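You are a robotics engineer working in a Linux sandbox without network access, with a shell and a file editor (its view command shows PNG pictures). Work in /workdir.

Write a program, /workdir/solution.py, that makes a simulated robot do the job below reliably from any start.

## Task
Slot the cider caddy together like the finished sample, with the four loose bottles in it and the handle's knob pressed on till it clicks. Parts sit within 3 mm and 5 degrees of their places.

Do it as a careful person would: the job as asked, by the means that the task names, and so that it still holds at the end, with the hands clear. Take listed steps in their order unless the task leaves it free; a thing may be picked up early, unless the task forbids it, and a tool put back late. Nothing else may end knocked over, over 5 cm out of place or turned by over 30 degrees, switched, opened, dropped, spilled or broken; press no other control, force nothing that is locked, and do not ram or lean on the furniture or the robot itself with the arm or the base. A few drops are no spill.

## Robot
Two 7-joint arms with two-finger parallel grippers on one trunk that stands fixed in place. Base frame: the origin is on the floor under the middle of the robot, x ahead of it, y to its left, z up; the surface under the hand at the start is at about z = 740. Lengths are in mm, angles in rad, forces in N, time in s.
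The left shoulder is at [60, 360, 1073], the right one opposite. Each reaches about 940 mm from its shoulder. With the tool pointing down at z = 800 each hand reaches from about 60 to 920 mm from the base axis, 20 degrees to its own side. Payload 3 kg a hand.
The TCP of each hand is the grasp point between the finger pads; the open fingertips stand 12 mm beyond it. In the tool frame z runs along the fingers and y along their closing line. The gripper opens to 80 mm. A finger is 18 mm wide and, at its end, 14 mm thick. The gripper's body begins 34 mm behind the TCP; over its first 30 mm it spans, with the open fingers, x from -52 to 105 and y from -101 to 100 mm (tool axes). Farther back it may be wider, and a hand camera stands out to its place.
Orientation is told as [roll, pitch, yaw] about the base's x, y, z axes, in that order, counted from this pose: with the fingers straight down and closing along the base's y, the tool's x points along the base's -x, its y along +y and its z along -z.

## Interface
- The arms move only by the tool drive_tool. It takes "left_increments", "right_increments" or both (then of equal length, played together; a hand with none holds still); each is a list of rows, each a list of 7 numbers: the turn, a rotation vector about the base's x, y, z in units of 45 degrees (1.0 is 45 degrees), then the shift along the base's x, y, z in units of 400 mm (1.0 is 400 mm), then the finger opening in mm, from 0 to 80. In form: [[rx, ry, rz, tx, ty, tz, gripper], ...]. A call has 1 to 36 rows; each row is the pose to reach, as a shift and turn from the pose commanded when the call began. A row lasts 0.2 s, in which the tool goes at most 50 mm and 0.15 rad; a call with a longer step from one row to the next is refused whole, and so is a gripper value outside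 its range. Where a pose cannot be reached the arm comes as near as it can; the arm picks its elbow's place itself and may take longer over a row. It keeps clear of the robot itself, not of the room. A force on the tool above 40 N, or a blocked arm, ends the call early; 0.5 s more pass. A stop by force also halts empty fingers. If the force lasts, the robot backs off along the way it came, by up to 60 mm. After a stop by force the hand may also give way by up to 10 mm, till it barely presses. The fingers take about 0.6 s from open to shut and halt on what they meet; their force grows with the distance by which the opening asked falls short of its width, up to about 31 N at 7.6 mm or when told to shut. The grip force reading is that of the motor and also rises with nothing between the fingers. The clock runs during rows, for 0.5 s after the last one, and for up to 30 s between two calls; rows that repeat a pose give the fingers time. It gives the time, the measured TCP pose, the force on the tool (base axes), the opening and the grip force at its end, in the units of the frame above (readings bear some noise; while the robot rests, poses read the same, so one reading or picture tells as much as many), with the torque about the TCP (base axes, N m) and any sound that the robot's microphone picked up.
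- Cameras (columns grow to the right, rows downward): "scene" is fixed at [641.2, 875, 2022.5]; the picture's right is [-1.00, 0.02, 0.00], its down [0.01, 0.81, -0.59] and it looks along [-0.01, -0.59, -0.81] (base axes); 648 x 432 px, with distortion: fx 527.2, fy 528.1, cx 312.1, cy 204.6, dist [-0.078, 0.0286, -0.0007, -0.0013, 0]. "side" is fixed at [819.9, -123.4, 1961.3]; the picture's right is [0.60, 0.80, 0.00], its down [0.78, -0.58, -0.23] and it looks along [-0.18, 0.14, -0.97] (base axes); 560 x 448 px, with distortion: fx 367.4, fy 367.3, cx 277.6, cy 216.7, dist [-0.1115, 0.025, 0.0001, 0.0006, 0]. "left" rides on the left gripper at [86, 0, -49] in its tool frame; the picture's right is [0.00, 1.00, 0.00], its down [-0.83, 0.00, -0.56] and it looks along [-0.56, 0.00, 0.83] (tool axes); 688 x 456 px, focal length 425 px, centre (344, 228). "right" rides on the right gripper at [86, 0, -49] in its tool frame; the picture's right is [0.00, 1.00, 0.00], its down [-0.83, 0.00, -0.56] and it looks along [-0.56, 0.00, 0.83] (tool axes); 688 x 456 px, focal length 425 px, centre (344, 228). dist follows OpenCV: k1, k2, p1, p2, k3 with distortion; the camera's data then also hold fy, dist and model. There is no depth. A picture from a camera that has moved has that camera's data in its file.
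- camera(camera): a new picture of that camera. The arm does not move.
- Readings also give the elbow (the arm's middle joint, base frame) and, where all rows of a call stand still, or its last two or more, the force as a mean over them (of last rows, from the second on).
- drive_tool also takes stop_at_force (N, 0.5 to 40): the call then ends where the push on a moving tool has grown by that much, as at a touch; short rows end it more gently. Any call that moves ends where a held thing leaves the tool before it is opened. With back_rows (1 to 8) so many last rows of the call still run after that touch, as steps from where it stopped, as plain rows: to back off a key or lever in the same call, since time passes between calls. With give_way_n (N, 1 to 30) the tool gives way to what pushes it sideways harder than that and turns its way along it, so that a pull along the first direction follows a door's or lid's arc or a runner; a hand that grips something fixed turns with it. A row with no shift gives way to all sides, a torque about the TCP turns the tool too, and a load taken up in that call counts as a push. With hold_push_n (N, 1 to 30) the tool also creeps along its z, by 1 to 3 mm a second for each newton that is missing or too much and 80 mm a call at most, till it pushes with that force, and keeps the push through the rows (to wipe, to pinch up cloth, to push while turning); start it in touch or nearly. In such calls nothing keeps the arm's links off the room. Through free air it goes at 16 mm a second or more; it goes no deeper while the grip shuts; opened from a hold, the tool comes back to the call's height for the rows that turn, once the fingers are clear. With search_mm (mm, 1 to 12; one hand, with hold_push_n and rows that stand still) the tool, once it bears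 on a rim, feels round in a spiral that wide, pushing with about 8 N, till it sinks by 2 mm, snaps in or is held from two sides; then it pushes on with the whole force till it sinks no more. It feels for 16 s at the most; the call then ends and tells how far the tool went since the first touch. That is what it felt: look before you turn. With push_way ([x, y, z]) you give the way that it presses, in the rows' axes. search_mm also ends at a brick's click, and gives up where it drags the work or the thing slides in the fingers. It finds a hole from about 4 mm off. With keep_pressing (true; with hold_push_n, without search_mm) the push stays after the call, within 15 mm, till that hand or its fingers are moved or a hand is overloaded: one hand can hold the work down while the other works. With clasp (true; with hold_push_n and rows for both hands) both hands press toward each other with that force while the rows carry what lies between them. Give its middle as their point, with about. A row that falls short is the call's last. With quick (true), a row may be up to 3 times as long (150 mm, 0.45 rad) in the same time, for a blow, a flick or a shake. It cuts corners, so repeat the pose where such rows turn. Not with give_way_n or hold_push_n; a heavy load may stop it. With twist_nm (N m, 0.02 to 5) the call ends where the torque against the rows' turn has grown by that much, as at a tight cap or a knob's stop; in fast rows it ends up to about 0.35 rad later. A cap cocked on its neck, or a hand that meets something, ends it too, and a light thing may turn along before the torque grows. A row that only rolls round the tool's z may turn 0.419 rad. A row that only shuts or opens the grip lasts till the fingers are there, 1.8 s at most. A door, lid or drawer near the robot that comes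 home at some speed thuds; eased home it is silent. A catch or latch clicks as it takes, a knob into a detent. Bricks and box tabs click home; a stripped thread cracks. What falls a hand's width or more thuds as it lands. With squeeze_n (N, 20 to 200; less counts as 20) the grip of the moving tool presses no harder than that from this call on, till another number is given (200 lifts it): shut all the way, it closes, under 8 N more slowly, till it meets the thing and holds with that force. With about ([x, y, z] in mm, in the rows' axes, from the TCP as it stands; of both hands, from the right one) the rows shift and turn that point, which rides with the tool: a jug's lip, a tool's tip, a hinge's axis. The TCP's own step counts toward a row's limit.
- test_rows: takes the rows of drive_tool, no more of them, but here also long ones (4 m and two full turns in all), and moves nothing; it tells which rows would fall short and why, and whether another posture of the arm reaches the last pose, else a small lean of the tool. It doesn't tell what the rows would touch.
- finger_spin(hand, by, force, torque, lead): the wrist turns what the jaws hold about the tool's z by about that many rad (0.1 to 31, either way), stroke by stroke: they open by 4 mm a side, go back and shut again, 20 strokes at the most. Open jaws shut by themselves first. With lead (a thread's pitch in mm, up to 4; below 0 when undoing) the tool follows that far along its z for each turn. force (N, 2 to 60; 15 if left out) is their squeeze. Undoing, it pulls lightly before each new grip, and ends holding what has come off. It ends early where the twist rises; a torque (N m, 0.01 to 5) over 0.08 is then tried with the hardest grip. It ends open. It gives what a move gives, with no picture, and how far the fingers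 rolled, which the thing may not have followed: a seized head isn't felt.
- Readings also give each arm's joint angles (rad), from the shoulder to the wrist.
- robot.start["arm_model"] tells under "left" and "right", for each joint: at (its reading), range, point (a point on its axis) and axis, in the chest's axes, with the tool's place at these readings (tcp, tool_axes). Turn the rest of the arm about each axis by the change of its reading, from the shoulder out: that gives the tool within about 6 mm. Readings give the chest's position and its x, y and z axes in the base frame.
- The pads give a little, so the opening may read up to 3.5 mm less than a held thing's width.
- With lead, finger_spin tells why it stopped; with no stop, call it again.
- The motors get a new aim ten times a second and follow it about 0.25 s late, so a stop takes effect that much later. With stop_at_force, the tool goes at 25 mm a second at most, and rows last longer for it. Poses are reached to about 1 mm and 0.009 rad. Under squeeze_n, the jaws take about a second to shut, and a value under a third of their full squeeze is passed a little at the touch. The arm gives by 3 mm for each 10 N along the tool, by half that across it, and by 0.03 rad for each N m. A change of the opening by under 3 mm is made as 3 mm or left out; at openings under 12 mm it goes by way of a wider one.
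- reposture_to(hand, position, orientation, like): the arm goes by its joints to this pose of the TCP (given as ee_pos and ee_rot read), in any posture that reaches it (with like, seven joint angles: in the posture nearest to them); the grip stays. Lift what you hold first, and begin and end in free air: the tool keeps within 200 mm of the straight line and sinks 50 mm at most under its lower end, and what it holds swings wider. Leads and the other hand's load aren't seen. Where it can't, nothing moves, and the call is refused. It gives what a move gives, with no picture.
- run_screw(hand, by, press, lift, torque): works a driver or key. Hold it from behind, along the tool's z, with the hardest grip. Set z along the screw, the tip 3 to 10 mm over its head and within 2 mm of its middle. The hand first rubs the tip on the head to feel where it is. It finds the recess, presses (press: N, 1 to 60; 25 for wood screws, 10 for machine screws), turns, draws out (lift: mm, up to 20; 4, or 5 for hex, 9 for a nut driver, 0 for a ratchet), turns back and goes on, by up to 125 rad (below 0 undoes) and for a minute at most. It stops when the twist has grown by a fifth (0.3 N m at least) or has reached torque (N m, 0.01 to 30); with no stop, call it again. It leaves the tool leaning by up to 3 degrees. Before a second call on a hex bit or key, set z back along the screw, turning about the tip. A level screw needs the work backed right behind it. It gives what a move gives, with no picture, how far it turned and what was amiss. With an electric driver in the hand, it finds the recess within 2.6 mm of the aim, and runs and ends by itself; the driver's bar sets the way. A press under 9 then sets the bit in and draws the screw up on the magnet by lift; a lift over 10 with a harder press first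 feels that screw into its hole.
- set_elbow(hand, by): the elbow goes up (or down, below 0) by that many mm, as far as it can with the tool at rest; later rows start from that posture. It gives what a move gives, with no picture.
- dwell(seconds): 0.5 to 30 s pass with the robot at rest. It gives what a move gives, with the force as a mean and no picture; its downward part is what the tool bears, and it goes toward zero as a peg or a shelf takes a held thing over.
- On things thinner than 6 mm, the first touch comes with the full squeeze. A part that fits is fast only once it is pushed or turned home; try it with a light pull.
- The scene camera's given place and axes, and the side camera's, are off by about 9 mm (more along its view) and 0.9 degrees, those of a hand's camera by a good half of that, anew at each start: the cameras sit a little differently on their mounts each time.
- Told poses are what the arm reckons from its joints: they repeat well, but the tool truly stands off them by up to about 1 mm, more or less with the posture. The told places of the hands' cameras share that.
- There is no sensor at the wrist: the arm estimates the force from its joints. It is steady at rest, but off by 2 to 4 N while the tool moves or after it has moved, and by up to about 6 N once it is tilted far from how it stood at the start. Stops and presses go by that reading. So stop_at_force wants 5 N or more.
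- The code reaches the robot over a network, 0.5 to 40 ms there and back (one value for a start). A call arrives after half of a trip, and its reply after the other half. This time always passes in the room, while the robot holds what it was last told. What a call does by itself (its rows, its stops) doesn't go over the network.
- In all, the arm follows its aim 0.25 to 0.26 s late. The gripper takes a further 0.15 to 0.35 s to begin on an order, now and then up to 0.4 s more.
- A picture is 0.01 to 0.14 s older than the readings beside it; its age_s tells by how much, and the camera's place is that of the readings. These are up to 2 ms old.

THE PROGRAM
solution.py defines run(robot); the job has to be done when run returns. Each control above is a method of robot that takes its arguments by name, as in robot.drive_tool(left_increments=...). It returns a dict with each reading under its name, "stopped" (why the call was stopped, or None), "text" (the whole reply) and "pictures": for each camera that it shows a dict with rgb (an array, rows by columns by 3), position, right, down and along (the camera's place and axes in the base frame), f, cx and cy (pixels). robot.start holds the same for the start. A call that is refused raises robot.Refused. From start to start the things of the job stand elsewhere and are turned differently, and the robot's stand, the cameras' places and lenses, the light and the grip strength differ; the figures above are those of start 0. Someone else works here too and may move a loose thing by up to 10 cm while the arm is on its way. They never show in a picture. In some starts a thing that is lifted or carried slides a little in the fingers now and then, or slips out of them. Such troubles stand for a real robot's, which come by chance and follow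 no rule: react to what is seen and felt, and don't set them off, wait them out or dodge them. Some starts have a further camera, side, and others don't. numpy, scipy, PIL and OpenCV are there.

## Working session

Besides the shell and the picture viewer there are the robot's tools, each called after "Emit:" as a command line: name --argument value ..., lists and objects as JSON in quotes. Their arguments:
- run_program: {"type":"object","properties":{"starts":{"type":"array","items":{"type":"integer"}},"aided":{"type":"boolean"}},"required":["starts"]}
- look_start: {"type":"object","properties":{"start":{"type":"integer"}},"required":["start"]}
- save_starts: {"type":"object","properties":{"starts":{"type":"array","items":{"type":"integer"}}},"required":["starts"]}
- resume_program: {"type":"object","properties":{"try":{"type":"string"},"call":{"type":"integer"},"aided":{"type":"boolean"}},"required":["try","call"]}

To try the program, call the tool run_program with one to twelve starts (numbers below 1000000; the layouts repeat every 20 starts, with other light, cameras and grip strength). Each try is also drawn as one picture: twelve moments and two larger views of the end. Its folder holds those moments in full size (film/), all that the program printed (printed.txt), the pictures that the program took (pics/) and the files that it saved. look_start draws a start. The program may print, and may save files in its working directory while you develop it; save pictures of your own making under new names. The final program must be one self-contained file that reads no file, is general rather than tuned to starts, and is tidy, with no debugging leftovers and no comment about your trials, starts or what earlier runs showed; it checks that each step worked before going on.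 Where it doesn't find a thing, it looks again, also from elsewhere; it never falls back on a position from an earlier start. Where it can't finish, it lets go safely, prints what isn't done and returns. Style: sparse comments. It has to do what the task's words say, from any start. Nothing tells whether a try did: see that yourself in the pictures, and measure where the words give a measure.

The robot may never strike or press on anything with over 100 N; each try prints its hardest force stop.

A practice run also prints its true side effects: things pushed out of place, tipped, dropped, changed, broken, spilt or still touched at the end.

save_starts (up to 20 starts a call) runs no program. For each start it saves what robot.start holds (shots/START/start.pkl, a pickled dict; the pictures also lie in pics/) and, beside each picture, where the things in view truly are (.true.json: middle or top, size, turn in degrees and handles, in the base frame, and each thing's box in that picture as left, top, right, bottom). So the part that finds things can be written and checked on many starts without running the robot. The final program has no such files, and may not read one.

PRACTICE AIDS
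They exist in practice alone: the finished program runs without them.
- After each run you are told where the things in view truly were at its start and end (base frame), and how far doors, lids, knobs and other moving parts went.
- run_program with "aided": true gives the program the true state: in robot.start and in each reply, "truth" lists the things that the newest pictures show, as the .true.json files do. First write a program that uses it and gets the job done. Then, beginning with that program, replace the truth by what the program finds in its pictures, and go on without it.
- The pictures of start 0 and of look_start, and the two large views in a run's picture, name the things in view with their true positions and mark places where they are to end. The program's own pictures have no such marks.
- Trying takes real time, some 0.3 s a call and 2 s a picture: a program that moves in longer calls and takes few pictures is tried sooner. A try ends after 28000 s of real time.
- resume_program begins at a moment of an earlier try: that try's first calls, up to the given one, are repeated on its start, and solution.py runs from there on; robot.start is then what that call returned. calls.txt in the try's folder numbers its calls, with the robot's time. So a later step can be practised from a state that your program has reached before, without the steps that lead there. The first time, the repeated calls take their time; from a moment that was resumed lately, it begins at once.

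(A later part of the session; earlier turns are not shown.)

```bash
cd /workdir && wc -l src/*.py && cat src/a_geometry.py src/b_parts.py
```

```text
   241 src/a_geometry.py
    71 src/b_parts.py
    26 src/c0_colour.py
   235 src/c_vision.py
    83 src/d_search.py
   358 src/e_arm.py
   156 src/f_bench.py
   501 src/g_plan.py
   556 src/h_job.py
     8 src/z_note.py
  2235 total
"""Slots the cider caddy together with two arms, guided by the hand cameras."""
import itertools
from collections import Counter
from contextlib import suppress

import cv2
import numpy as np
from scipy import ndimage
from scipy.sparse.csgraph import dijkstra
from scipy.spatial.transform import Rotation

TABLE = 740.0
X, Y, Z = np.eye(3)
DOWN = np.diag([-1.0, 1.0, -1.0])
rad = np.radians
norm = np.linalg.norm


# ---------------------------------------------------------------- poses

def pose(p=(0, 0, 0), R=None):
    T = np.eye(4)
    T[:3, 3] = p
    if R is not None:
        T[:3, :3] = R
    return T


def turn(v):
    return cv2.Rodrigues(np.asarray(v, float))[0]


def turn_of(R):
    return Rotation.from_matrix(R[:3, :3]).as_rotvec()


def spin(axis, degrees):
    return pose(R=turn(axis * rad(degrees)))


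def at(x=0.0, y=0.0, z=0.0, yaw=0.0):
    return pose((x, y, z), turn(Z * rad(yaw)))


def inv(T):
    return pose(-T[:3, :3].T @ T[:3, 3], T[:3, :3].T)


def apply(T, points):
    return np.asarray(points, float) @ T[:3, :3].T + T[:3, 3]


def shifted(T, by):
    return pose(T[:3, 3] + by, T[:3, :3])


def trued(T):
    return pose(T[:3, 3], turn(turn_of(T)))


def nudged(T, step):
    return trued(T @ pose(step[:3], turn(step[3:])))


def step_between(A, B):
    D = inv(A) @ B
    return np.r_[D[:3, 3], turn_of(D)]


def gap(A, B):
    step = step_between(A, B)
    return norm(step[:3]), np.degrees(norm(step[3:]))


def blend(A, B, share):
    R = turn(share * turn_of(B[:3, :3] @ A[:3, :3].T)) @ A[:3, :3]
    return pose(A[:3, 3] + share * (B[:3, 3] - A[:3, 3]), R)


def heading(T):
    return np.degrees(np.arctan2(T[1, 0], T[0, 0]))


def unit(v):
    return v / np.maximum(norm(v, axis=-1, keepdims=True), 1e-9)


def wrap(degrees, period=360):
    return (degrees + period / 2) % period - period / 2


# ---------------------------------------------------------------- solids

class Outline:
    """Signed distance to a polygon with holes, from a raster."""
    CELL, RIM = 0.25, 12.0

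    def __init__(self, loops):
        self.low = loops[0].min(0) - self.RIM
        self.high = loops[0].max(0) + self.RIM
        size = ((self.high - self.low) / self.CELL).astype(int) + 2
        solid = np.zeros(size[::-1], np.uint8)
        for k, loop in enumerate(loops):
            corners = np.round((loop - self.low) / self.CELL * 16).astype(np.int32)
            cv2.fillPoly(solid, [corners], int(k == 0), shift=4)
        outer, inner = (cv2.distanceTransform(m, cv2.DIST_L2, cv2.DIST_MASK_PRECISE) for m in (1 - solid, solid))
        self.field = np.where(solid, 1 - inner, outer) * self.CELL

    def distance(self, u, v):
        cu, cv = np.clip(u, self.low[0], self.high[0]), np.clip(v, self.low[1], self.high[1])
        d = self.field[((cv - self.low[1]) / self.CELL + 0.5).astype(int), ((cu - self.low[0]) / self.CELL + 0.5).astype(int)]
        out = np.hypot(u - cu, v - cv)
        return np.where(out > 0, np.maximum(np.hypot(d, out), out + self.RIM), d)


def oriented(loop, sign):
    loop = np.array(loop, float)
    area = np.sum(loop[:, 0] * np.roll(loop[:, 1], -1) - loop[:, 1] * np.roll(loop[:, 0], -1))
    return loop if area * sign > 0 else loop[::-1]


class Prism:
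    """A polygon with holes, drawn out along one axis."""

    def __init__(self, colour, outline, axis, low, high, holes=()):
        self.colour, self.axis, self.low, self.high = colour, axis, low, high
        self.uv = [k for k in range(3) if k != axis]
        loops = [oriented(outline, 1)] + [oriented(h, -1) for h in holes]
        self.outline = Outline(loops)
        self.edges, self.patches = [], []
        w = np.eye(3)[axis]
        for loop in loops:
            corners = np.zeros((len(loop), 3))
            corners[:, self.uv] = loop
            if loop is loops[0]:
                self.patches += [corners + low * w, corners + high * w]
                self.patches += [np.array([a + low * w, b + low * w, b + high * w, a + high * w])
                                 for a, b in zip(corners, np.roll(corners, -1, 0))]
            side = np.roll(loop, -1, 0) - loop
            normals = np.zeros_like(corners)
            normals[:, self.uv] = unit(side[:, ::-1] * [1, -1])
            for k, (a, b) in enumerate(zip(corners, np.roll(corners, -1, 0))):
                self.edges += [(a + low * w, b + low * w, normals[k], -w), (a + high * w, b + high * w, normals[k], w),
                               (a + low * w, a + high * w, normals[k], normals[k - 1])]

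    def distance(self, p):
        flat = self.outline.distance(p[..., self.uv[0]], p[..., self.uv[1]])
        deep = np.abs(p[..., self.axis] - (self.low + self.high) / 2) - (self.high - self.low) / 2
        return np.minimum(np.maximum(flat, deep), 0) + np.hypot(np.maximum(flat, 0), np.maximum(deep, 0))


class Lathe:
    """A profile of (radius, height) turned about z."""
    SIDES = 32

    def __init__(self, colour, profile):
        self.colour = colour
        profile = np.array(profile, float)
        self.outline = Outline([np.r_[profile, profile[::-1] * [-1, 1]]])
        side = np.diff(profile, axis=0)
        normals = unit(side[:, ::-1] * [1, -1])
        step = 2 * np.pi / self.SIDES

        def round_(q, k):
            return np.array([q[0] * np.cos(k * step), q[0] * np.sin(k * step), q[1]])

        self.edges = []
        self.patches = [np.array([round_(q, k) for k in range(0, self.SIDES, 2)]) for q in profile[1:-1]]
        self.patches += [np.array([round_(q, k) for q in profile] + [round_(q, k + self.SIDES / 2) for q in profile[::-1]])
                         for k in range(0, self.SIDES // 2, 2)]
        for k, j in itertools.product(range(self.SIDES), range(1, len(profile) - 1)):
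            self.edges.append((round_(profile[j], k), round_(profile[j], k + 1),
                               round_(normals[j - 1], k + 0.5), round_(normals[j], k + 0.5)))
            if abs(normals[j][0]) > 0.1:
                self.edges.append((round_(profile[j], k), round_(profile[j + 1], k),
                                   round_(normals[j], k - 0.5), round_(normals[j], k + 0.5)))

    def distance(self, p):
        return self.outline.distance(np.hypot(p[..., 0], p[..., 1]), p[..., 2])


def rectangle(u0, u1, v0, v1):
    return [(u0, v0), (u1, v0), (u1, v1), (u0, v1)]


def circle(u, v, radius):
    return [(u + radius * np.cos(a), v + radius * np.sin(a)) for a in np.arange(24) * np.pi / 12]


def mirrored(half):
    return half + [(-u, v) for u, v in half[::-1]]


def block(colour, x, y, z):
    return Prism(colour, rectangle(*x, *y), 2, *z)


class Shape:
    """Solids that move as one, with points along their edges and over their faces."""

    def __init__(self, name, solids, pitch=3.0, sheen=0.03):
        self.name, self.solids, self.sheen = name, solids, sheen
        self.round = isinstance(solids[0], Lathe)
        patches = [patch for solid in solids for patch in solid.patches]
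        self.corners, self.cuts = np.concatenate(patches), np.cumsum([len(patch) for patch in patches])[:-1]
        rows = []
        for solid in solids:
            for a, b, n1, n2 in solid.edges:
                count = max(1, int(norm(b - a) / pitch))
                rows += [np.r_[a + (b - a) * (k + 0.5) / count, unit(b - a), n1, n2, solid.colour] for k in range(count)]
        rows = np.array(rows)
        self.low, self.high = rows[:, :3].min(0), rows[:, :3].max(0)
        self.middle, self.radius = (self.low + self.high) / 2, norm(self.high - self.low) / 2
        rows = rows[self.distance(rows[:, :3] + 0.5 * unit(rows[:, 6:9] + rows[:, 9:12])) > 0.1]
        self.points, self.tangents, self.n1, self.n2 = (rows[:, k:k + 3] for k in (0, 3, 6, 9))
        self.colours = rows[:, 12].astype(int)
        self.crease = np.sum(self.n1 * self.n2, 1) < 0.8
        self.hull = self.points[np.unique(np.round(self.points / 6), axis=0, return_index=True)[1]]

    def distance(self, p):
        return np.min([solid.distance(p) for solid in self.solids], 0)

    def entry(self, eye, points, short=1.0):
        """Share of the way from the eye to each point at which this shape is met; inf where it is not."""
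        way = points - eye
        length = norm(way, axis=1)
        with np.errstate(divide="ignore", invalid="ignore"):
            t0, t1 = (self.low - 0.2 - eye) / way, (self.high + 0.2 - eye) / way
        t = np.maximum(np.minimum(t0, t1).max(1), 0)
        last = np.minimum(np.maximum(t0, t1).min(1), 1 - short / length)
        found = np.full(len(points), np.inf)
        live = np.flatnonzero(t < last)
        for _ in range(60):
            if not len(live):
                break
            d = self.distance(eye + way[live] * t[live, None])
            met = d < -0.2
            found[live[met]] = t[live[met]]
            t[live] += np.maximum(d + 0.3, 0.8) / length[live]
            live = live[~met & (t[live] < last[live])]
        return found


# ---------------------------------------------------------------- the kit (origins: middle of the foot)

GREY, WOOD, BLUE, GREEN, BROWN, GOLD, BLACK = range(7)
SHOULDER, BOARD_TOP = 65.9, 28.0
END_X, PEG_X, RAIL_Y, RAIL_Z, HOLE_Z, CELL = 72.3, 88.9, 69.2, 50.0, 180.0, 34.8


def make_floor():
    half = [(110, -22), (110, 22), (SHOULDER, 22), (SHOULDER, 64)]
    outline = [(SHOULDER, -64), (SHOULDER, -22)] + half
    holes = [rectangle(s * 78.1, s * 99.6, -6.6, 6.6) for s in (1, -1)]
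    solids = [Prism(WOOD, mirrored(outline), 2, 16, BOARD_TOP, holes)]
    for s in (1, -1):
        solids.append(block(WOOD, (s * 42, s * 58), (-60, 60), (0, 16)))
        solids.append(Prism(WOOD, [(s * 110, -22), (s * 116, -18), (s * 116, 18), (s * 110, 22)], 2, 18.5, 25.5))
    return Shape("floor", solids)


def make_end():
    half = [(88, 0), (88, 100), (76, 100), (73.9, 96), (73.9, 75), (64.7, 75), (64.7, 96), (22.3, 190), (13.3, 202.3)]
    return Shape("end", [Prism(BLUE, mirrored(half), 1, -6, 6, [rectangle(-22.7, 22.7, 15.4, 28.6), circle(0, HOLE_Z, 8.6)])])


def make_rail():
    half = [(65.5, 0), (65.5, 25), (79.1, 25), (79.1, 0), (98, 0), (98, 50)]
    return Shape("rail", [Prism(GREEN, mirrored(half), 1, -4, 4)])


def make_divider(name, flip):
    half = [(63, 0), (63, 60), (7, 60), (4.6, 56), (4.6, 30)]
    return Shape(name, [Prism(WOOD, [(u, 60 - v if flip else v) for u, v in mirrored(half)], 1, -4, 4)])


def make_peg():
    half = [(4, 0), (6, 5), (6, 25), (12.9, 25), (12.9, 52)]
    return Shape("peg", [Prism(BROWN, mirrored(half), 1, -10, 10)], 2.0)


def make_rack():
    walls = [(-75, -59.5), (-50.5, -4.5), (4.5, 48.5), (61.5, 75)]
    return Shape("rack", [block(BROWN, (-50, 50), (-75, 75), (0, 8))] + [block(BROWN, (-50, 50), w, (8, 28)) for w in walls])


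def make_rest():
    posts = [block(WOOD, (x - 6, x + 6), (s * 8.8, s * 22), (5, 25)) for x in (-55, 55) for s in (1, -1)]
    return Shape("rest", [block(WOOD, (-70, 70), (-22, 22), (0, 5))] + posts)


FLOOR, END, RAIL, PEG, RACK, REST = make_floor(), make_end(), make_rail(), make_peg(), make_rack(), make_rest()
LOWER, UPPER = make_divider("lower divider", False), make_divider("upper divider", True)
HOLDER = Shape("holder", [Prism(WOOD, rectangle(-60, 60, -25, 25), 2, 0, 30,
                                [rectangle(x - 11, x + 11, -6.6, 6.6) for x in (-30, 30)])])
KNOB = Shape("knob", [Lathe(BROWN, [(0, 16), (8.2, 16), (8.2, 0), (14, 0), (14, 18), (11, 21), (0, 21)])], 2.0)
HANDLE = Shape("handle", [Lathe(BROWN, [(0, 0), (11, 0), (14, 3), (14, 15.8), (0, 15.8)]),
                          Lathe(WOOD, [(0, 15.8), (8, 15.8), (8, 182), (5, 187), (0, 187)])], 2.5)
BOTTLE = Shape("bottle", [Lathe(BROWN, [(0, 0), (23.5, 0), (25.5, 3), (25.5, 72), (22.3, 84), (15.3, 98), (12.3, 110), (12, 126), (0, 126)]),
                          Lathe(GOLD, [(0, 126), (14, 126), (13.5, 132), (0, 132)])], sheen=0.25)

# The gripper, in the tool frame. A finger's pad lies at y = 0; BLIND is the room it may hide from the hand's camera.
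FINGER = Shape("finger", [Prism(BLACK, [(0, 12), (14, 12), (14, -4), (24, -24), (24, -36), (9, -36), (8, -5), (0, -4)], 0, -9.5, 9.5)])
BLIND = Shape("blind", [Prism(BLACK, [(-1, 13.5), (16, 13.5), (17, -4), (27, -24), (27, -40), (-1, -40)], 0, -11, 11)])
PALM = Shape("palm", [
    Prism(GREY, mirrored([(93, -34), (101, -44), (101, -112)]), 0, -21, 21),
    Prism(GREY, circle(0, 0, 47)[::2], 2, -250, -98), block(GREY, (-60, 30), (-92, 92), (-150, -108)),
    block(BLACK, (-52, -21), (-15, 15), (-85, -44)),
    Prism(BLACK, [(21, -88), (68, -66), (68, -54), (88, -40), (112, -68), (92, -88), (21, -104)], 1, -18, 18)])
BALL = Shape("ball", [Lathe(GREY, [(0, -62), (44, -44), (62, 0), (44, 44), (0, 62)])], 20)
PAD = 4.0
LENS = pose((86, 0, -48), turn([0, 0, np.pi / 2]) @ turn([-rad(34.2), 0, 0]))
```

```bash
cd /workdir && cat src/g_plan.py
```

```text
# ---------------------------------------------------------------- planning

class Grasp:
    """A pose of the tool in a part's frame, with the part's width between the pads."""

    def __init__(self, T, width, cost=0.0):
        self.T, self.width, self.cost = T, width, cost
        self.opening, self.release = min(width + 22, 80), min(width + 12, 80)


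def fan(points, pitches, width, yaw=0, easy=0, cost=0.0):
    return [Grasp(hand_pose(point, yaw, sign * pitch, PAD), width, cost + abs(pitch - easy) / 50)
            for point in points for pitch in pitches for sign in ((1, -1) if pitch % 180 else (1,))]


def shy(lean, height):
    """How far a leaning hand stays short of a point at this height, for its fingertips to clear the table."""
    return max(0, 8 + (9.5 * abs(np.sin(rad(lean))) + 2.4 - height) / np.cos(rad(lean)))


def lying(points, leans, width, height, yaw=0, roll=0):
    """Grasps of a part that lies on its side, closing along its y (yaw 0), its x (yaw 90) or its z (roll 90)."""
    return [Grasp(at(*point, yaw) @ spin(X, roll) @ hand_pose((0, 0, 0), 0, lean + 90 - roll, PAD + shy(lean, height)) @ at(yaw=flip),
                  width, abs(lean) / 50) for point in points for lean in leans for flip in (0, 180)]


def pinches(board):
    """Grasps by the faces, all round a board's rim."""
    rim = np.flatnonzero(board.n2[:, 1] > 0.9)[5::10]
    return [Grasp(hand_pose((point - 9 * n) * [1, 0, 1], 0, np.degrees(np.arctan2(-n[0], n[2])) + lean, PAD), 2 * board.high[1], 1 + abs(lean) / 50)
            for point, n in zip(board.points[rim], board.n1[rim]) for lean in (0, 40, -40)]


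DIVIDER_GRASPS = (fan([(21, 0, 49), (-21, 0, 49)], (0, 15, 30), 8) + fan([(42, 0, 49), (-42, 0, 49)], (0, 15, 30, 42), 8, cost=0.3)
                  + fan([(52, 0, 50), (-52, 0, 50)], (0, 20, 40, 55), 8, cost=1.2))
GRASPS = {
    FLOOR: fan([(81, 0, 21), (-81, 0, 21)], (0, 15), 44),
    END: fan([(0, 0, 194)], (0, 15, 30), 12),
    RAIL: fan([(19, 0, 44), (-19, 0, 44)], (0, 8, 20), 8) + fan([(38, 0, 42), (-38, 0, 42)], (0, 15, 30), 8, cost=1.0),
    LOWER: DIVIDER_GRASPS,
    UPPER: DIVIDER_GRASPS,
    PEG: (fan([(0, 0, 42)], (0, 20, 40), 26, 90) + fan([(0, 6, 45), (0, -6, 45)], (38, 41, 44, 59, 63), 26, 90)
          + fan([(0, 0, 42)], (0, 20, 40), 20, cost=0.3)),
    BOTTLE: fan([(0, 0, 122)], (0, 15, 25, 35), 28),
    KNOB: fan([(0, 0, 13)], (0,), 28) + fan([(0, 0, 15)], (20, 35), 28) + fan([(1, 0, 15.5), (-1, 0, 15.5)], (48,), 28, cost=1),
    HANDLE: fan([(0, 0, 3.2)], (90,), 28, easy=90),
    HOLDER: fan([(0, 0, 22), (48, 0, 22)], (0, 20, 35), 50),
    REST: fan([(55, 0, 18)], (0, 15), 44),
}
# Further grasps, only to get a fallen part up again.
LEANS = 0, 20, -20, 40, -40
ROUGH = {
    END: pinches(END) + lying([(0, 0, 173)], (0, -20, 20, -40), 69, 6, 90),
    RAIL: pinches(RAIL) + lying([(x, 0, 25) for x in (0, 25, -25, 50, -50)], (0, 15, -15), 50, 4, roll=90),
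    **{d: pinches(d) + lying([(x, 0, 30) for x in (22, -22, 46, -46)], (0, 15, -15), 60, 4, roll=90) for d in (LOWER, UPPER)},
    PEG: (lying([(0, 0, 39)], LEANS, 26, 10, 90) + lying([(0, 0, 39), (0, 0, 14)], LEANS, 20, 13)
          + fan([(0, 0, 12)], (180, 160, 135), 20, easy=180)),
    BOTTLE: lying([(0, 0, 55)], (0, -25, 25), 51, 25) + lying([(0, 0, 122)], (0, -20, -40), 28, 25),
    KNOB: lying([(0, 0, 11)], LEANS, 28, 14) + fan([(0, 0, 8)], (180, 160, 140), 28, easy=180),
    HANDLE: lying([(0, 0, 70), (0, 0, 110)], LEANS, 16, 9),
}
SMALL = PEG, KNOB, BOTTLE
NOTHING = ()
SLIDE = 36.0
UP = np.array([[0, 0, 25.0]])


class Seat:
    """A place in the caddy, in the floor's frame; a part comes in by the offsets in way."""

    def __init__(self, shape, T, way, stage):
        self.shape, self.T, self.way, self.stage = shape, T, np.array(way, float), stage
        self.thing, self.anchors, self.corrections = None, [], 0


def make_seats():
    seats = []
    for shape, T in ASSEMBLED[1:]:
        x, y = np.sign(T[:2, 3])
        stage, way = {LOWER: (0, [(0, 0, 22), (0, 0, 8)]), UPPER: (1, [(0, 0, 80), (0, 0, 66)]),
                      END: (2, [(58 * x, 0, 42), (55 * x, 0, 6)]), PEG: (3, [(14 * x, 0, 42), (0, 0, 31)]),
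                      RAIL: (3, [(0, 14 * y, 74), (0, 0, 56)]), BOTTLE: (4, [(0, 0, 96), (0, 0, 80)]),
                      HANDLE: (5, [(195, 0, 0), (180, 0, 0)]), KNOB: (6, [(-40, 0, 0), (-24, 0, 0)])}[shape]
        seats.append(Seat(shape, T, way, stage))
    for seat in seats:
        seat.anchors = [s for s in seats if s.shape is {UPPER: LOWER, RAIL: END, HANDLE: END, KNOB: HANDLE}.get(seat.shape)]
    return sorted(seats, key=lambda seat: (seat.stage, seat.shape is RAIL))


def twins(shape):
    """The turns that leave a part looking the same."""
    return [at(yaw=yaw) for yaw in range(0, 360, 15 if shape.round else 180)]


def nearest_twin(shape, T, like):
    """The same pose of a part, labelled so that it is turned as little as possible from like."""
    D = inv(T) @ like
    yaw = np.degrees(np.arctan2(D[1, 0] - D[0, 1], D[0, 0] + D[1, 1]))
    return T @ at(yaw=yaw if shape.round else 180 * round(yaw / 180))


def swing(a, b):
    """The least turn that takes the direction a to b."""
    axis = np.cross(unit(a), unit(b))
    return turn(unit(axis) * np.arctan2(norm(axis), unit(a) @ unit(b)))


def backed(T, by):
    return T @ at(z=-by)


def laid(shape, T, height=0.0):
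    return shifted(T, Z * (height - apply(T, shape.points)[:, 2].min()))


def lies(shape):
    """The ways in which a part may come to rest on the table, the proper one first."""
    flat = spin(X, 90)
    turns = {FLOOR: [at()], HANDLE: [spin(X, 92)], BOTTLE: [at(), flat], KNOB: [at(), flat, spin(X, 180)],
             PEG: [at(), flat, spin(Y, 90), spin(X, 180)]}.get(shape, [at(), flat])
    return [laid(shape, shifted(T, -apply(T, shape.middle))) for T in turns]


class Plan:
    """An arm takes thing @ taken with a grasp and leaves it at goal @ put, coming in by the offsets in way.

    With a giver (a plan for the other arm) it takes the thing from that arm's hand, which waits at meeting.
    """

    def __init__(self, cost=np.inf, thing=None, arm=None, grasp=None, taken=None, put=None, goal=None, way=()):
        self.cost, self.thing, self.arm, self.grasp, self.taken, self.put = cost, thing, arm, grasp, taken, put
        self.goal, self.way, self.giver, self.meeting = goal, way, None, None


class Ground:
    """Distances to the things, each taken as solid down to the table."""
    CELL, LOW, SIZE = 4.0, np.array([100, -760, TABLE]), np.array([250, 380, 56])

    def __init__(self, things):
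        patches = [patch for t in things for patch in np.split(apply(t.T, t.shape.corners), t.shape.cuts)]
        height = np.full(self.SIZE[1::-1], -99, np.float32)
        for patch in sorted(patches, key=lambda patch: patch[:, 2].max()):
            cv2.fillPoly(height, [np.round((patch[:, :2] - self.LOW[:2]) / self.CELL).astype(np.int32)], patch[:, 2].max() - TABLE)
        level = np.array([cv2.distanceTransform((height < k * self.CELL).astype(np.uint8), cv2.DIST_L2, 5)
                          for k in range(self.SIZE[2])]).clip(0, 99) ** 2
        self.field = level.copy()
        for k in (1, 2, 3, 5, 7, 10):
            np.minimum(self.field[k:], level[:-k] + k * k, out=self.field[k:])

    def clearance(self, points):
        i, j, k = np.moveaxis(np.clip((points - self.LOW) / self.CELL + 0.5, 0, self.SIZE - 1).astype(int), -1, 0)
        return np.sqrt(self.field[k, j, i]) * self.CELL


def sheet(x, y, z, step=12):
    return np.stack(np.meshgrid(np.linspace(-x, x, int(2 * x / step) + 1), np.linspace(-y, y, int(2 * y / step) + 1), [z]), -1).reshape(-1, 3)


def lane(side, pitch):
    """Points of the hand as it puts a peg in."""
    hand = apply(at(yaw=90 - 90 * side) @ hand_pose((PEG_X + 6, 0, 48), 180 * (pitch > 0), pitch, PAD), PALM.hull)
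    hand = hand[hand[:, 2] < 120]
    return hand[np.unique(np.round(hand / [24, 24, 10]), axis=0, return_index=True)[1]]


# The room that the work needs about the floor: for the ends, for the hand with a peg (either way up), for the hands above.
END_ROOM = sheet(135, 88, 0, 22)
LANES = [[lane(side, pitch) for pitch in (41, -59)] for side in (1, -1)]
HEAD_ROOM = np.r_[sheet(112, 112, 115, 40), sheet(100, 172, 125, 40), sheet(330, 100, 160, 40)]
WORK = Shape("work", [block(GREY, (-150, 150), (-120, 120), (0, 200)), block(GREY, (-270, 270), (-100, 100), (0, 200))], 20)


class Planner(Bench):
    def __init__(self, robot):
        super().__init__(robot)
        self.seats, self.floor, self.site = make_seats(), None, None
        self.known_takes, self.misses, self.regrasps = {}, Counter(), Counter()

    def caddy(self):
        return [self.floor] + [seat.thing for seat in self.seats if seat.thing]

    def loose(self, shape):
        return [t for t in super().loose(shape) if all(t is not seat.thing for seat in self.seats)]

    def small(self):
        return [t for shape in SMALL for t in self.loose(shape)]

    def open_seats(self):
        stage = min((seat.stage for seat in self.seats if not seat.thing), default=None)
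        return [seat for seat in self.seats if seat.stage == stage and not seat.thing]

    def goal(self, seat):
        """Where a part has to go, given how the parts that take it stand; along the handle these sway, so there the floor counts."""
        nominal = T = self.floor.T @ seat.T
        anchors = [a for a in seat.anchors if a.thing]
        if len(anchors) == 1:
            T = anchors[0].thing.T @ inv(anchors[0].T) @ seat.T
        if len(anchors) == 2:
            joints = [np.r_[a.T[0, 3], seat.T[1, 3], seat.T[2, 3] + 40 * (seat.shape is RAIL)] for a in anchors]
            planned = apply(self.floor.T, joints)
            found = np.array([apply(a.thing.T @ inv(a.T), joint) for a, joint in zip(anchors, joints)])
            R = swing(planned[0] - planned[1], found[0] - found[1])
            T = pose(found.mean(0) + R @ (T[:3, 3] - planned.mean(0)), R @ T[:3, :3])
        return T @ at(z=apply(inv(T), nominal[:3, 3])[2]) if seat.shape in (HANDLE, KNOB) else T

    def way(self, seat):
        return seat.way @ (self.goal(seat) @ inv(seat.T))[:3, :3].T

    def stance(self, arm, poses, things, width):
        """What it costs to have the hand at these poses, for nearness to the things and for awkward joints."""
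        q, awkward = arm.chain.solve(poses)
        if not np.isfinite(awkward).all():
            return np.inf
        room = 14.0
        for T, joints in zip(poses, q):
            room = arm.room(T, things, width, NOTHING, joints, room)
            if room < 2:
                return np.inf
        return awkward.max() + 3.5 * ramp(room, 14, 2) ** 2 + 5 * ramp(-arm.sign * poses[0][1, 3], 130, 350)

    def cheapest(self, arm, grasp, T, shape, judge, limit):
        """The twin of a part at T that suits a grasp best, and its cost."""
        options = [twin for twin in twins(shape) if (T @ twin @ grasp.T)[2, 2] < 0.17]
        best = limit, None
        if options:
            tools = [T @ twin @ grasp.T for twin in options]
            bias = np.array([abs(tool[2, 1]) * 6 + abs(arm.chain.twist(tool) - arm.chain.bearing(tool)) / 300 for tool in tools])
            bounds = arm.chain.solve(tools)[1] + bias
            for k in np.argsort(bounds):
                if bounds[k] < best[0]:
                    cost = judge(tools[k]) + bias[k]
                    if cost < best[0]:
                        best = cost, options[k]
        return best

    @staticmethod
    def coming(tool):
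        return [tool, backed(tool, 35), backed(tool, 75), shifted(tool, 40 * Z)]

    @staticmethod
    def going(tool, way):
        return [tool, shifted(tool, 40 * Z)] + [shifted(tool, step * share) for step in way for share in (0.5, 1)]

    def taking(self, arm, grasp, thing, things):
        def judge(tool):
            if arm.room(tool, [thing], grasp.opening, NOTHING, limit=3) < 1.5:
                return np.inf
            return self.stance(arm, self.coming(tool), things, grasp.opening)

        key = arm, grasp, hash(b"".join(t.T.tobytes() for t in [thing] + things))
        if key not in self.known_takes:
            self.known_takes[key] = self.cheapest(arm, grasp, thing.T, thing.shape, judge, np.inf)
        return self.known_takes[key]

    def putting(self, arm, grasp, shape, goal, way, things, limit=np.inf):
        return self.cheapest(arm, grasp, goal, shape, lambda tool: self.stance(arm, self.going(tool, way), things, grasp.release), limit)

    def surcharge(self, thing, arm, grasp):
        return grasp.cost + abs(thing.p[1] - 150 * arm.sign) / 600 + 1.2 * self.misses[thing, arm] + 3 * self.misses[thing, arm, grasp]

    def blocked(self, shape, goal, way, things):
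        path = [Thing(shape, shifted(goal, step * share)) for step in way for share in (0, 0.5, 1)]
        return any(between(part, t, 3) < 3 for t in things if t not in self.caddy() for part in path)

    def plan(self, thing, goal, way, ignored=(), in_hand=False, limit=9.0, arms=None, grasps=None):
        """The best way for one arm to take a thing and put it at the goal, coming in by the offsets in way."""
        things = [t for t in self.things if t is not thing and t not in ignored]
        best = Plan(limit)
        if self.blocked(thing.shape, goal, way, things):
            return best
        for grasp, arm in itertools.product(sorted(grasps or GRASPS[thing.shape], key=lambda grasp: grasp.cost), arms or self.arms):
            cost = (grasp.cost if in_hand else self.surcharge(thing, arm, grasp)) + abs(goal[1, 3] - 150 * arm.sign) / 600
            if cost < best.cost:
                take_cost, taken = (0, at()) if in_hand else self.taking(arm, grasp, thing, things)
                if cost + take_cost < best.cost:
                    put_cost, put = self.putting(arm, grasp, thing.shape, goal, way, things, best.cost - cost - take_cost)
                    if put is not None:
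                        best = Plan(cost + put_cost + take_cost, thing, arm, grasp, taken, put, goal, way)
        return best

    @staticmethod
    def all_grasps(shape):
        return GRASPS[shape] + ROUGH.get(shape, [])

    def takes(self, arm, thing, ignored=()):
        """Every way for an arm to take a thing as it lies, the best first."""
        things = [t for t in self.things if t is not thing and t not in ignored]
        options = [(grasp, *self.taking(arm, grasp, thing, things)) for grasp in self.all_grasps(thing.shape)]
        return sorted((Plan(cost + self.surcharge(thing, arm, grasp), thing, arm, grasp, taken)
                       for grasp, cost, taken in options if taken is not None), key=lambda plan: plan.cost)

    def meeting(self, first, second, relative):
        """Where the giving hand waits for the taking one, which stands at relative to it; and the cost of that."""
        giver, taker, thing = first.arm, second.arm, first.thing
        hand = giver.body(at(), first.grasp.release, NOTHING)
        spare = min(between(a, b, 16) for by in (0, 30, -30) for a in hand
                    for b in taker.body(backed(relative, by) if by >= 0 else at(z=-by) @ relative, second.grasp.opening, NOTHING))
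        if spare < 3:
            return np.inf, None
        turns = [hand_pose((0, 0, 0), yaw - 90 * giver.sign, lean) @ at(yaw=twist)
                 for yaw in (-60, -30, 0, 30, 60) for lean in (0, 25, 45, 65, 85) for twist in range(0, 360, 30)]
        turns = [T for T in turns if (T @ relative)[2, 2] < 0.1 and (T @ relative)[1, 2] * giver.sign > -0.2]
        if not turns:
            return np.inf, None

        def awkwardness(tools):
            return giver.chain.solve(tools)[1] + taker.chain.solve([T @ relative for T in tools])[1]

        easiest = np.argsort(awkwardness([shifted(T, (560, 0, 930)) for T in turns]))[:6]
        tools = [shifted(turns[k], p) for k in easiest for p in itertools.product((480, 560, 640), (-220, -110, 0, 110, 220), (860, 920, 980, 1050))]
        costs = awkwardness(tools) + [(T[2, 3] - TABLE) / 150 + 2 * ramp(norm((T - self.floor.T)[:2, 3]), 220, 120) for T in tools]
        things = [t for t in self.things if t is not thing]
        for k in np.argsort(costs)[:np.isfinite(costs).sum()]:
            T, their = tools[k], tools[k] @ relative
            paths = {giver: [T, backed(T, 75)], taker: [their, backed(their, 75)]}
            if (giver.room(T, things, load=(thing.shape, inv(first.grasp.T))) > 25
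                    and all(self.stance(arm, path, things, 80) < 4 for arm, path in paths.items())):
                return costs[k] + 3 * ramp(spare, 16, 3), T
        return np.inf, None

    def plan_handover(self, thing, goal, way, ignored=(), limit=26.0, arms=None):
        """The best way for one arm to take a thing as it lies and to pass it to the other, which puts it at the goal."""
        things = [t for t in self.things if t is not thing and t not in ignored]
        best = Plan(limit)
        for arm in () if self.blocked(thing.shape, goal, way, things) else arms or self.arms:
            firsts = self.takes(arm.other, thing, ignored)[:8]
            puts = [(grasp, *self.putting(arm, grasp, thing.shape, goal, way, things)) for grasp in GRASPS[thing.shape] if firsts]
            seconds = [Plan(cost + grasp.cost, thing, arm, grasp, None, put, goal, way) for grasp, cost, put in puts if put is not None]
            pairs = sorted(itertools.product(firsts, seconds), key=lambda pair: pair[0].cost + pair[1].cost)
            for (first, second), twin in itertools.product(pairs[:60], twins(thing.shape)[::6 if thing.shape.round else 1]):
                if first.cost + second.cost + 3.5 < best.cost:
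                    cost, meeting = self.meeting(first, second, inv(first.grasp.T) @ twin @ second.grasp.T)
                    if first.cost + second.cost + cost < best.cost:
                        best = Plan(first.cost + second.cost + cost, thing, arm, second.grasp, twin, second.put, goal, way)
                        best.giver, best.meeting = first, meeting
        return best

    def arms_for(self, seat):
        """The handle and the knob each go in by the arm on their side, so that the other arm can back them up."""
        return {HANDLE: [self.left], KNOB: [self.right]}.get(seat.shape, self.arms)

    def plan_seat(self, seat, ignored=(), in_hand=False):
        """The best plan to fill a seat with one of the loose parts."""
        best, goal = Plan(), self.goal(seat)
        for thing in sorted(self.loose(seat.shape), key=lambda t: norm(t.p - goal[:3, 3]))[:1 if in_hand else None]:
            limit = min(best.cost, 9 + 3 * (seat.shape not in SMALL) + 2 * self.regrasps[thing])
            plan = self.plan(thing, goal, self.way(seat), ignored, in_hand, limit, self.arms_for(seat))
            best = plan if plan.arm else best
        return best

    def sweep(self, plan, in_hand=False):
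        """The forearm, the hand and its load at the stations of a plan."""
        grasp = plan.grasp
        poses = [] if in_hand or plan.giver else self.coming(plan.thing.T @ plan.taken @ grasp.T)
        poses += [] if plan.goal is None else self.going(plan.goal @ plan.put @ grasp.T, plan.way)
        parts = [part for T in poses for part in plan.arm.body(T, grasp.opening, (plan.thing.shape, inv(grasp.T)))]
        parts += [Thing(BALL, pose(p)) for q in plan.arm.chain.solve(poses)[0] for p in plan.arm.chain.links(q) if p[2] < TABLE + 210]
        return parts + (self.sweep(plan.giver) if plan.giver else [])

    def inset(self, points):
        """How far points lie inside the table's edge."""
        sides = unit(np.roll(self.outline, -1, 0) - self.outline)
        inward = sides[:, ::-1] * [-1, 1]
        inward *= np.sign(np.sum((self.outline.mean(0) - self.outline) * inward, 1))[:, None]
        return (points[..., :2] @ inward.T - np.sum(self.outline * inward, 1)).min(-1)

    def crowd(self, site):
        """The small things that would be in the way of work at a site, or hard to get at beside it."""
        room = apply(site, np.concatenate([sheet(160, 135, 10), HEAD_ROOM] + [options[0] for options in LANES]))
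        return [t for t in self.small() if t.distance(room).min() < 14]

    def sites(self):
        """Poses of the floor that leave room for the work, with their costs, the best first; its x points to the left."""
        fixed = [t for t in self.things if t not in self.caddy() + self.small()]
        early, late = (Ground([t for t in fixed if t in self.sample or t.shape not in gone])
                       for gone in ((LOWER, UPPER), (LOWER, UPPER, END, RAIL)))
        present = at(*self.floor.p[:2], TABLE, 90 + wrap(heading(self.floor.T) - 90, 180))
        sites = np.array([present] + [at(x, y, TABLE, yaw) for x in range(470, 721, 8) for y in range(-160, 161, 8) for yaw in range(42, 139, 8)])
        costs = []
        for part in np.array_split(sites, 40):
            def placed(points):
                return points @ part[:, :3, :3].transpose(0, 2, 1) + part[:, None, :3, 3]

            room = np.minimum(early.clearance(placed(END_ROOM)).min(1), late.clearance(placed(HEAD_ROOM)).min(1))
            edge = self.inset(placed(sheet(135, 78, 0, 150))).min(1)
            lanes = np.array([[late.clearance(placed(points)).min(1) for points in options] for options in LANES])
            costs += list(6 * ramp(room, 36, 0) ** 2 + 5 * ramp(edge, 45, 0) ** 2 + 50 * (np.minimum(room, edge) < 4)
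                          + (4 * ramp(lanes, 20, 0) ** 2 + 20 * (lanes < 2) + [[0], [1]]).min(1).sum(0))
        yaws = np.array([heading(T) for T in sites])
        costs += ((yaws - 90) / 30) ** 2 + ((sites[:, 0, 3] - 570) / 110) ** 2 + (sites[:, 1, 3] / 130) ** 2
        costs[0] -= 0.8
        for k in np.argsort(costs)[:100]:
            costs[k] += 0.4 * (len(self.crowd(sites[k])) - 7)
        found = []
        for _ in range(5):
            k = np.argmin(costs)
            found.append((costs[k], sites[k]))
            costs += 30 * ramp(norm(sites[:, :2, 3] - sites[k, :2, 3], axis=1) + 2 * np.abs(yaws - yaws[k]), 50, 0)
        return found

    def riders(self, stand):
        """The parts that lie on the rest or stand in a rack, the tallest last."""
        shapes = {REST: [HANDLE], RACK: [LOWER, UPPER, RAIL, END]}.get(stand.shape, [])
        return [t for shape in shapes for t in self.loose(shape) if stand.distance(t.hull).min() < 3 and norm((t.middle - stand.middle)[:2]) < 70]

    def slide_by(self, stand, by):
        for thing in [stand] + self.riders(stand):
            thing.T = shifted(thing.T, by)

    def slides(self):
        """Ways to make room by sliding the holder, the rest or a rack whose divider is boxed in a little outward: {stand: shift}."""
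        choices = []
        for stand in self.loose(HOLDER) + self.loose(REST) + self.loose(RACK):
            load = [stand] + self.riders(stand)
            others = [t for t in self.things if t not in load + self.small()]
            ways = [turn(Z * rad(yaw)) @ Y * np.sign(stand.p[1]) for yaw in (0, 30, -30, 60, -60)]
            if stand.shape is RACK:
                divider = load[1]
                around = [t for t in others + load if t is not divider]
                boxed_in = all(self.taking(arm, grasp, divider, around)[0] > 8 for grasp in GRASPS[divider.shape] for arm in self.arms)
                ways = [stand.T[:3, 1]] * boxed_in
            free = [(stand, SLIDE * way) for way in ways if self.inset(stand.hull + SLIDE * way).min() > 8
                    and all(between(Thing(t.shape, shifted(t.T, SLIDE * way)), other, 10) > 8 for t in load for other in others)]
            choices.append(free[:1] + [None] * (stand.shape is not RACK or not free))
        return [dict(filter(None, choice)) for choice in itertools.product(*choices)]

    def rehearse(self, site):
        """Plans the whole build at a site; returns the cost of its hardest step."""
        before, costs = {t: t.T for t in self.things}, [0.0]
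        if not self.stands_at(site):
            costs.append(self.plan(self.floor, site, UP, self.small(), limit=20).cost)
        self.floor.T = site
        while self.open_seats() and max(costs) < 20:
            for seat in self.open_seats():
                plan = self.plan_seat(seat, self.small(), seat.shape in SMALL)
                if plan.arm:
                    plan.thing.T, seat.thing = self.goal(seat), plan.thing
                    costs.append(plan.cost)
                    break
            else:
                costs.append(30 - len(costs) / 2)
                note("stuck at", seat.shape.name)
        for seat in self.seats:
            seat.thing = None
        for thing, T in before.items():
            thing.T = T
        note("rehearsal", site[:3, 3], heading(site), np.array(costs))
        return max(costs)

    def stands_at(self, site):
        return np.all(np.array(gap(nearest_twin(FLOOR, self.floor.T, site), site)) < (5, 2.5))

    def choose_site(self):
        """Where to build, and what to slide aside for it."""
        def supposing(slides, task, *arguments):
            for stand, by in slides.items():
                self.slide_by(stand, by)
            result = task(*arguments)
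            for stand, by in slides.items():
                self.slide_by(stand, -by)
            return result

        options = [(cost + 2.5 * len(slides), site, slides) for slides in self.slides() for cost, site in supposing(slides, self.sites)]
        tried = []
        for cost, site, slides in sorted(options, key=lambda option: option[0])[:8]:
            note("site cost", cost, [t.name for t in slides])
            tried.append((supposing(slides, self.rehearse, site) + 0.6 * len(tried), site, slides))
            if min(entry[0] for entry in tried) < 6.5 + 0.6 * len(tried):
                break
        _, site, slides = min(tried, key=lambda entry: entry[0])
        return site, {stand: shifted(stand.T, by) for stand, by in slides.items()}

    def spots(self, thing, keep_clear, onward=None):
        """Free poses on the table, the best first; with onward (a plan), ones from which its hand can take the thing."""
        ground, lie = Ground([t for t in self.things if t is not thing] + keep_clear), lies(thing.shape)[0]
        grid = np.stack(np.meshgrid(np.arange(420, 860, 12), np.arange(-560, 561, 12), [TABLE]), -1).reshape(-1, 3)
        here = thing.middle * [1, 1, 0] + TABLE * Z
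        travel = norm(grid - here, axis=1) / 300 + 2 * ramp(np.minimum(*(norm(grid - arm.chain.shoulder, axis=1) for arm in self.arms)), 700, 900)
        yaws, costs = heading(thing.T) + np.arange(0, 360, 20), []
        for yaw in yaws:
            T = at(yaw=yaw) @ lie
            outline = grid[:, None] + apply(T, thing.shape.hull[::len(thing.shape.hull) // 24]) * [1, 1, 0]
            room = np.minimum(ground.clearance(outline), self.inset(outline) + 10).min(1)
            cost = travel + 3 * ramp(room, 100, 22) ** 2 + 99 * (room < 22) + abs(wrap(yaw - yaws[0])) / 400
            if onward:
                tool = T @ onward.grasp.T
                hand = np.concatenate([apply(backed(tool, by), PALM.hull[::8]) for by in (0, 50)])
                wrists = grid + apply(tool, -207 * Z) - onward.arm.chain.shoulder
                twist = wrap(yaw_of(tool) - np.degrees(np.arctan2(wrists[:, 1], wrists[:, 0])) + 45 * onward.arm.sign)
                cost += 6 * ramp(ground.clearance(grid[:, None] + hand[hand[:, 2] < 300]).min(1), 30, 0) ** 2
                cost += 4 * (ramp(np.abs(twist), 90, 160) + ramp(norm(wrists, axis=1), 620, 780) + ramp(norm(wrists, axis=1), 400, 280))
                cost += 5 * ramp(-onward.arm.sign * grid[:, 1], 130, 350)
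            costs.append(cost)
        costs = np.array(costs)
        for _ in range(30):
            k, j = np.unravel_index(np.argmin(costs), costs.shape)
            if costs[k, j] < 99:
                yield at(*grid[j], yaws[k]) @ lie
            costs += ramp(norm(grid - grid[j], axis=1), 70, 20) * (1 + 2 * ramp(np.abs(wrap(yaws - yaws[k])), 80, 20))[:, None]
```

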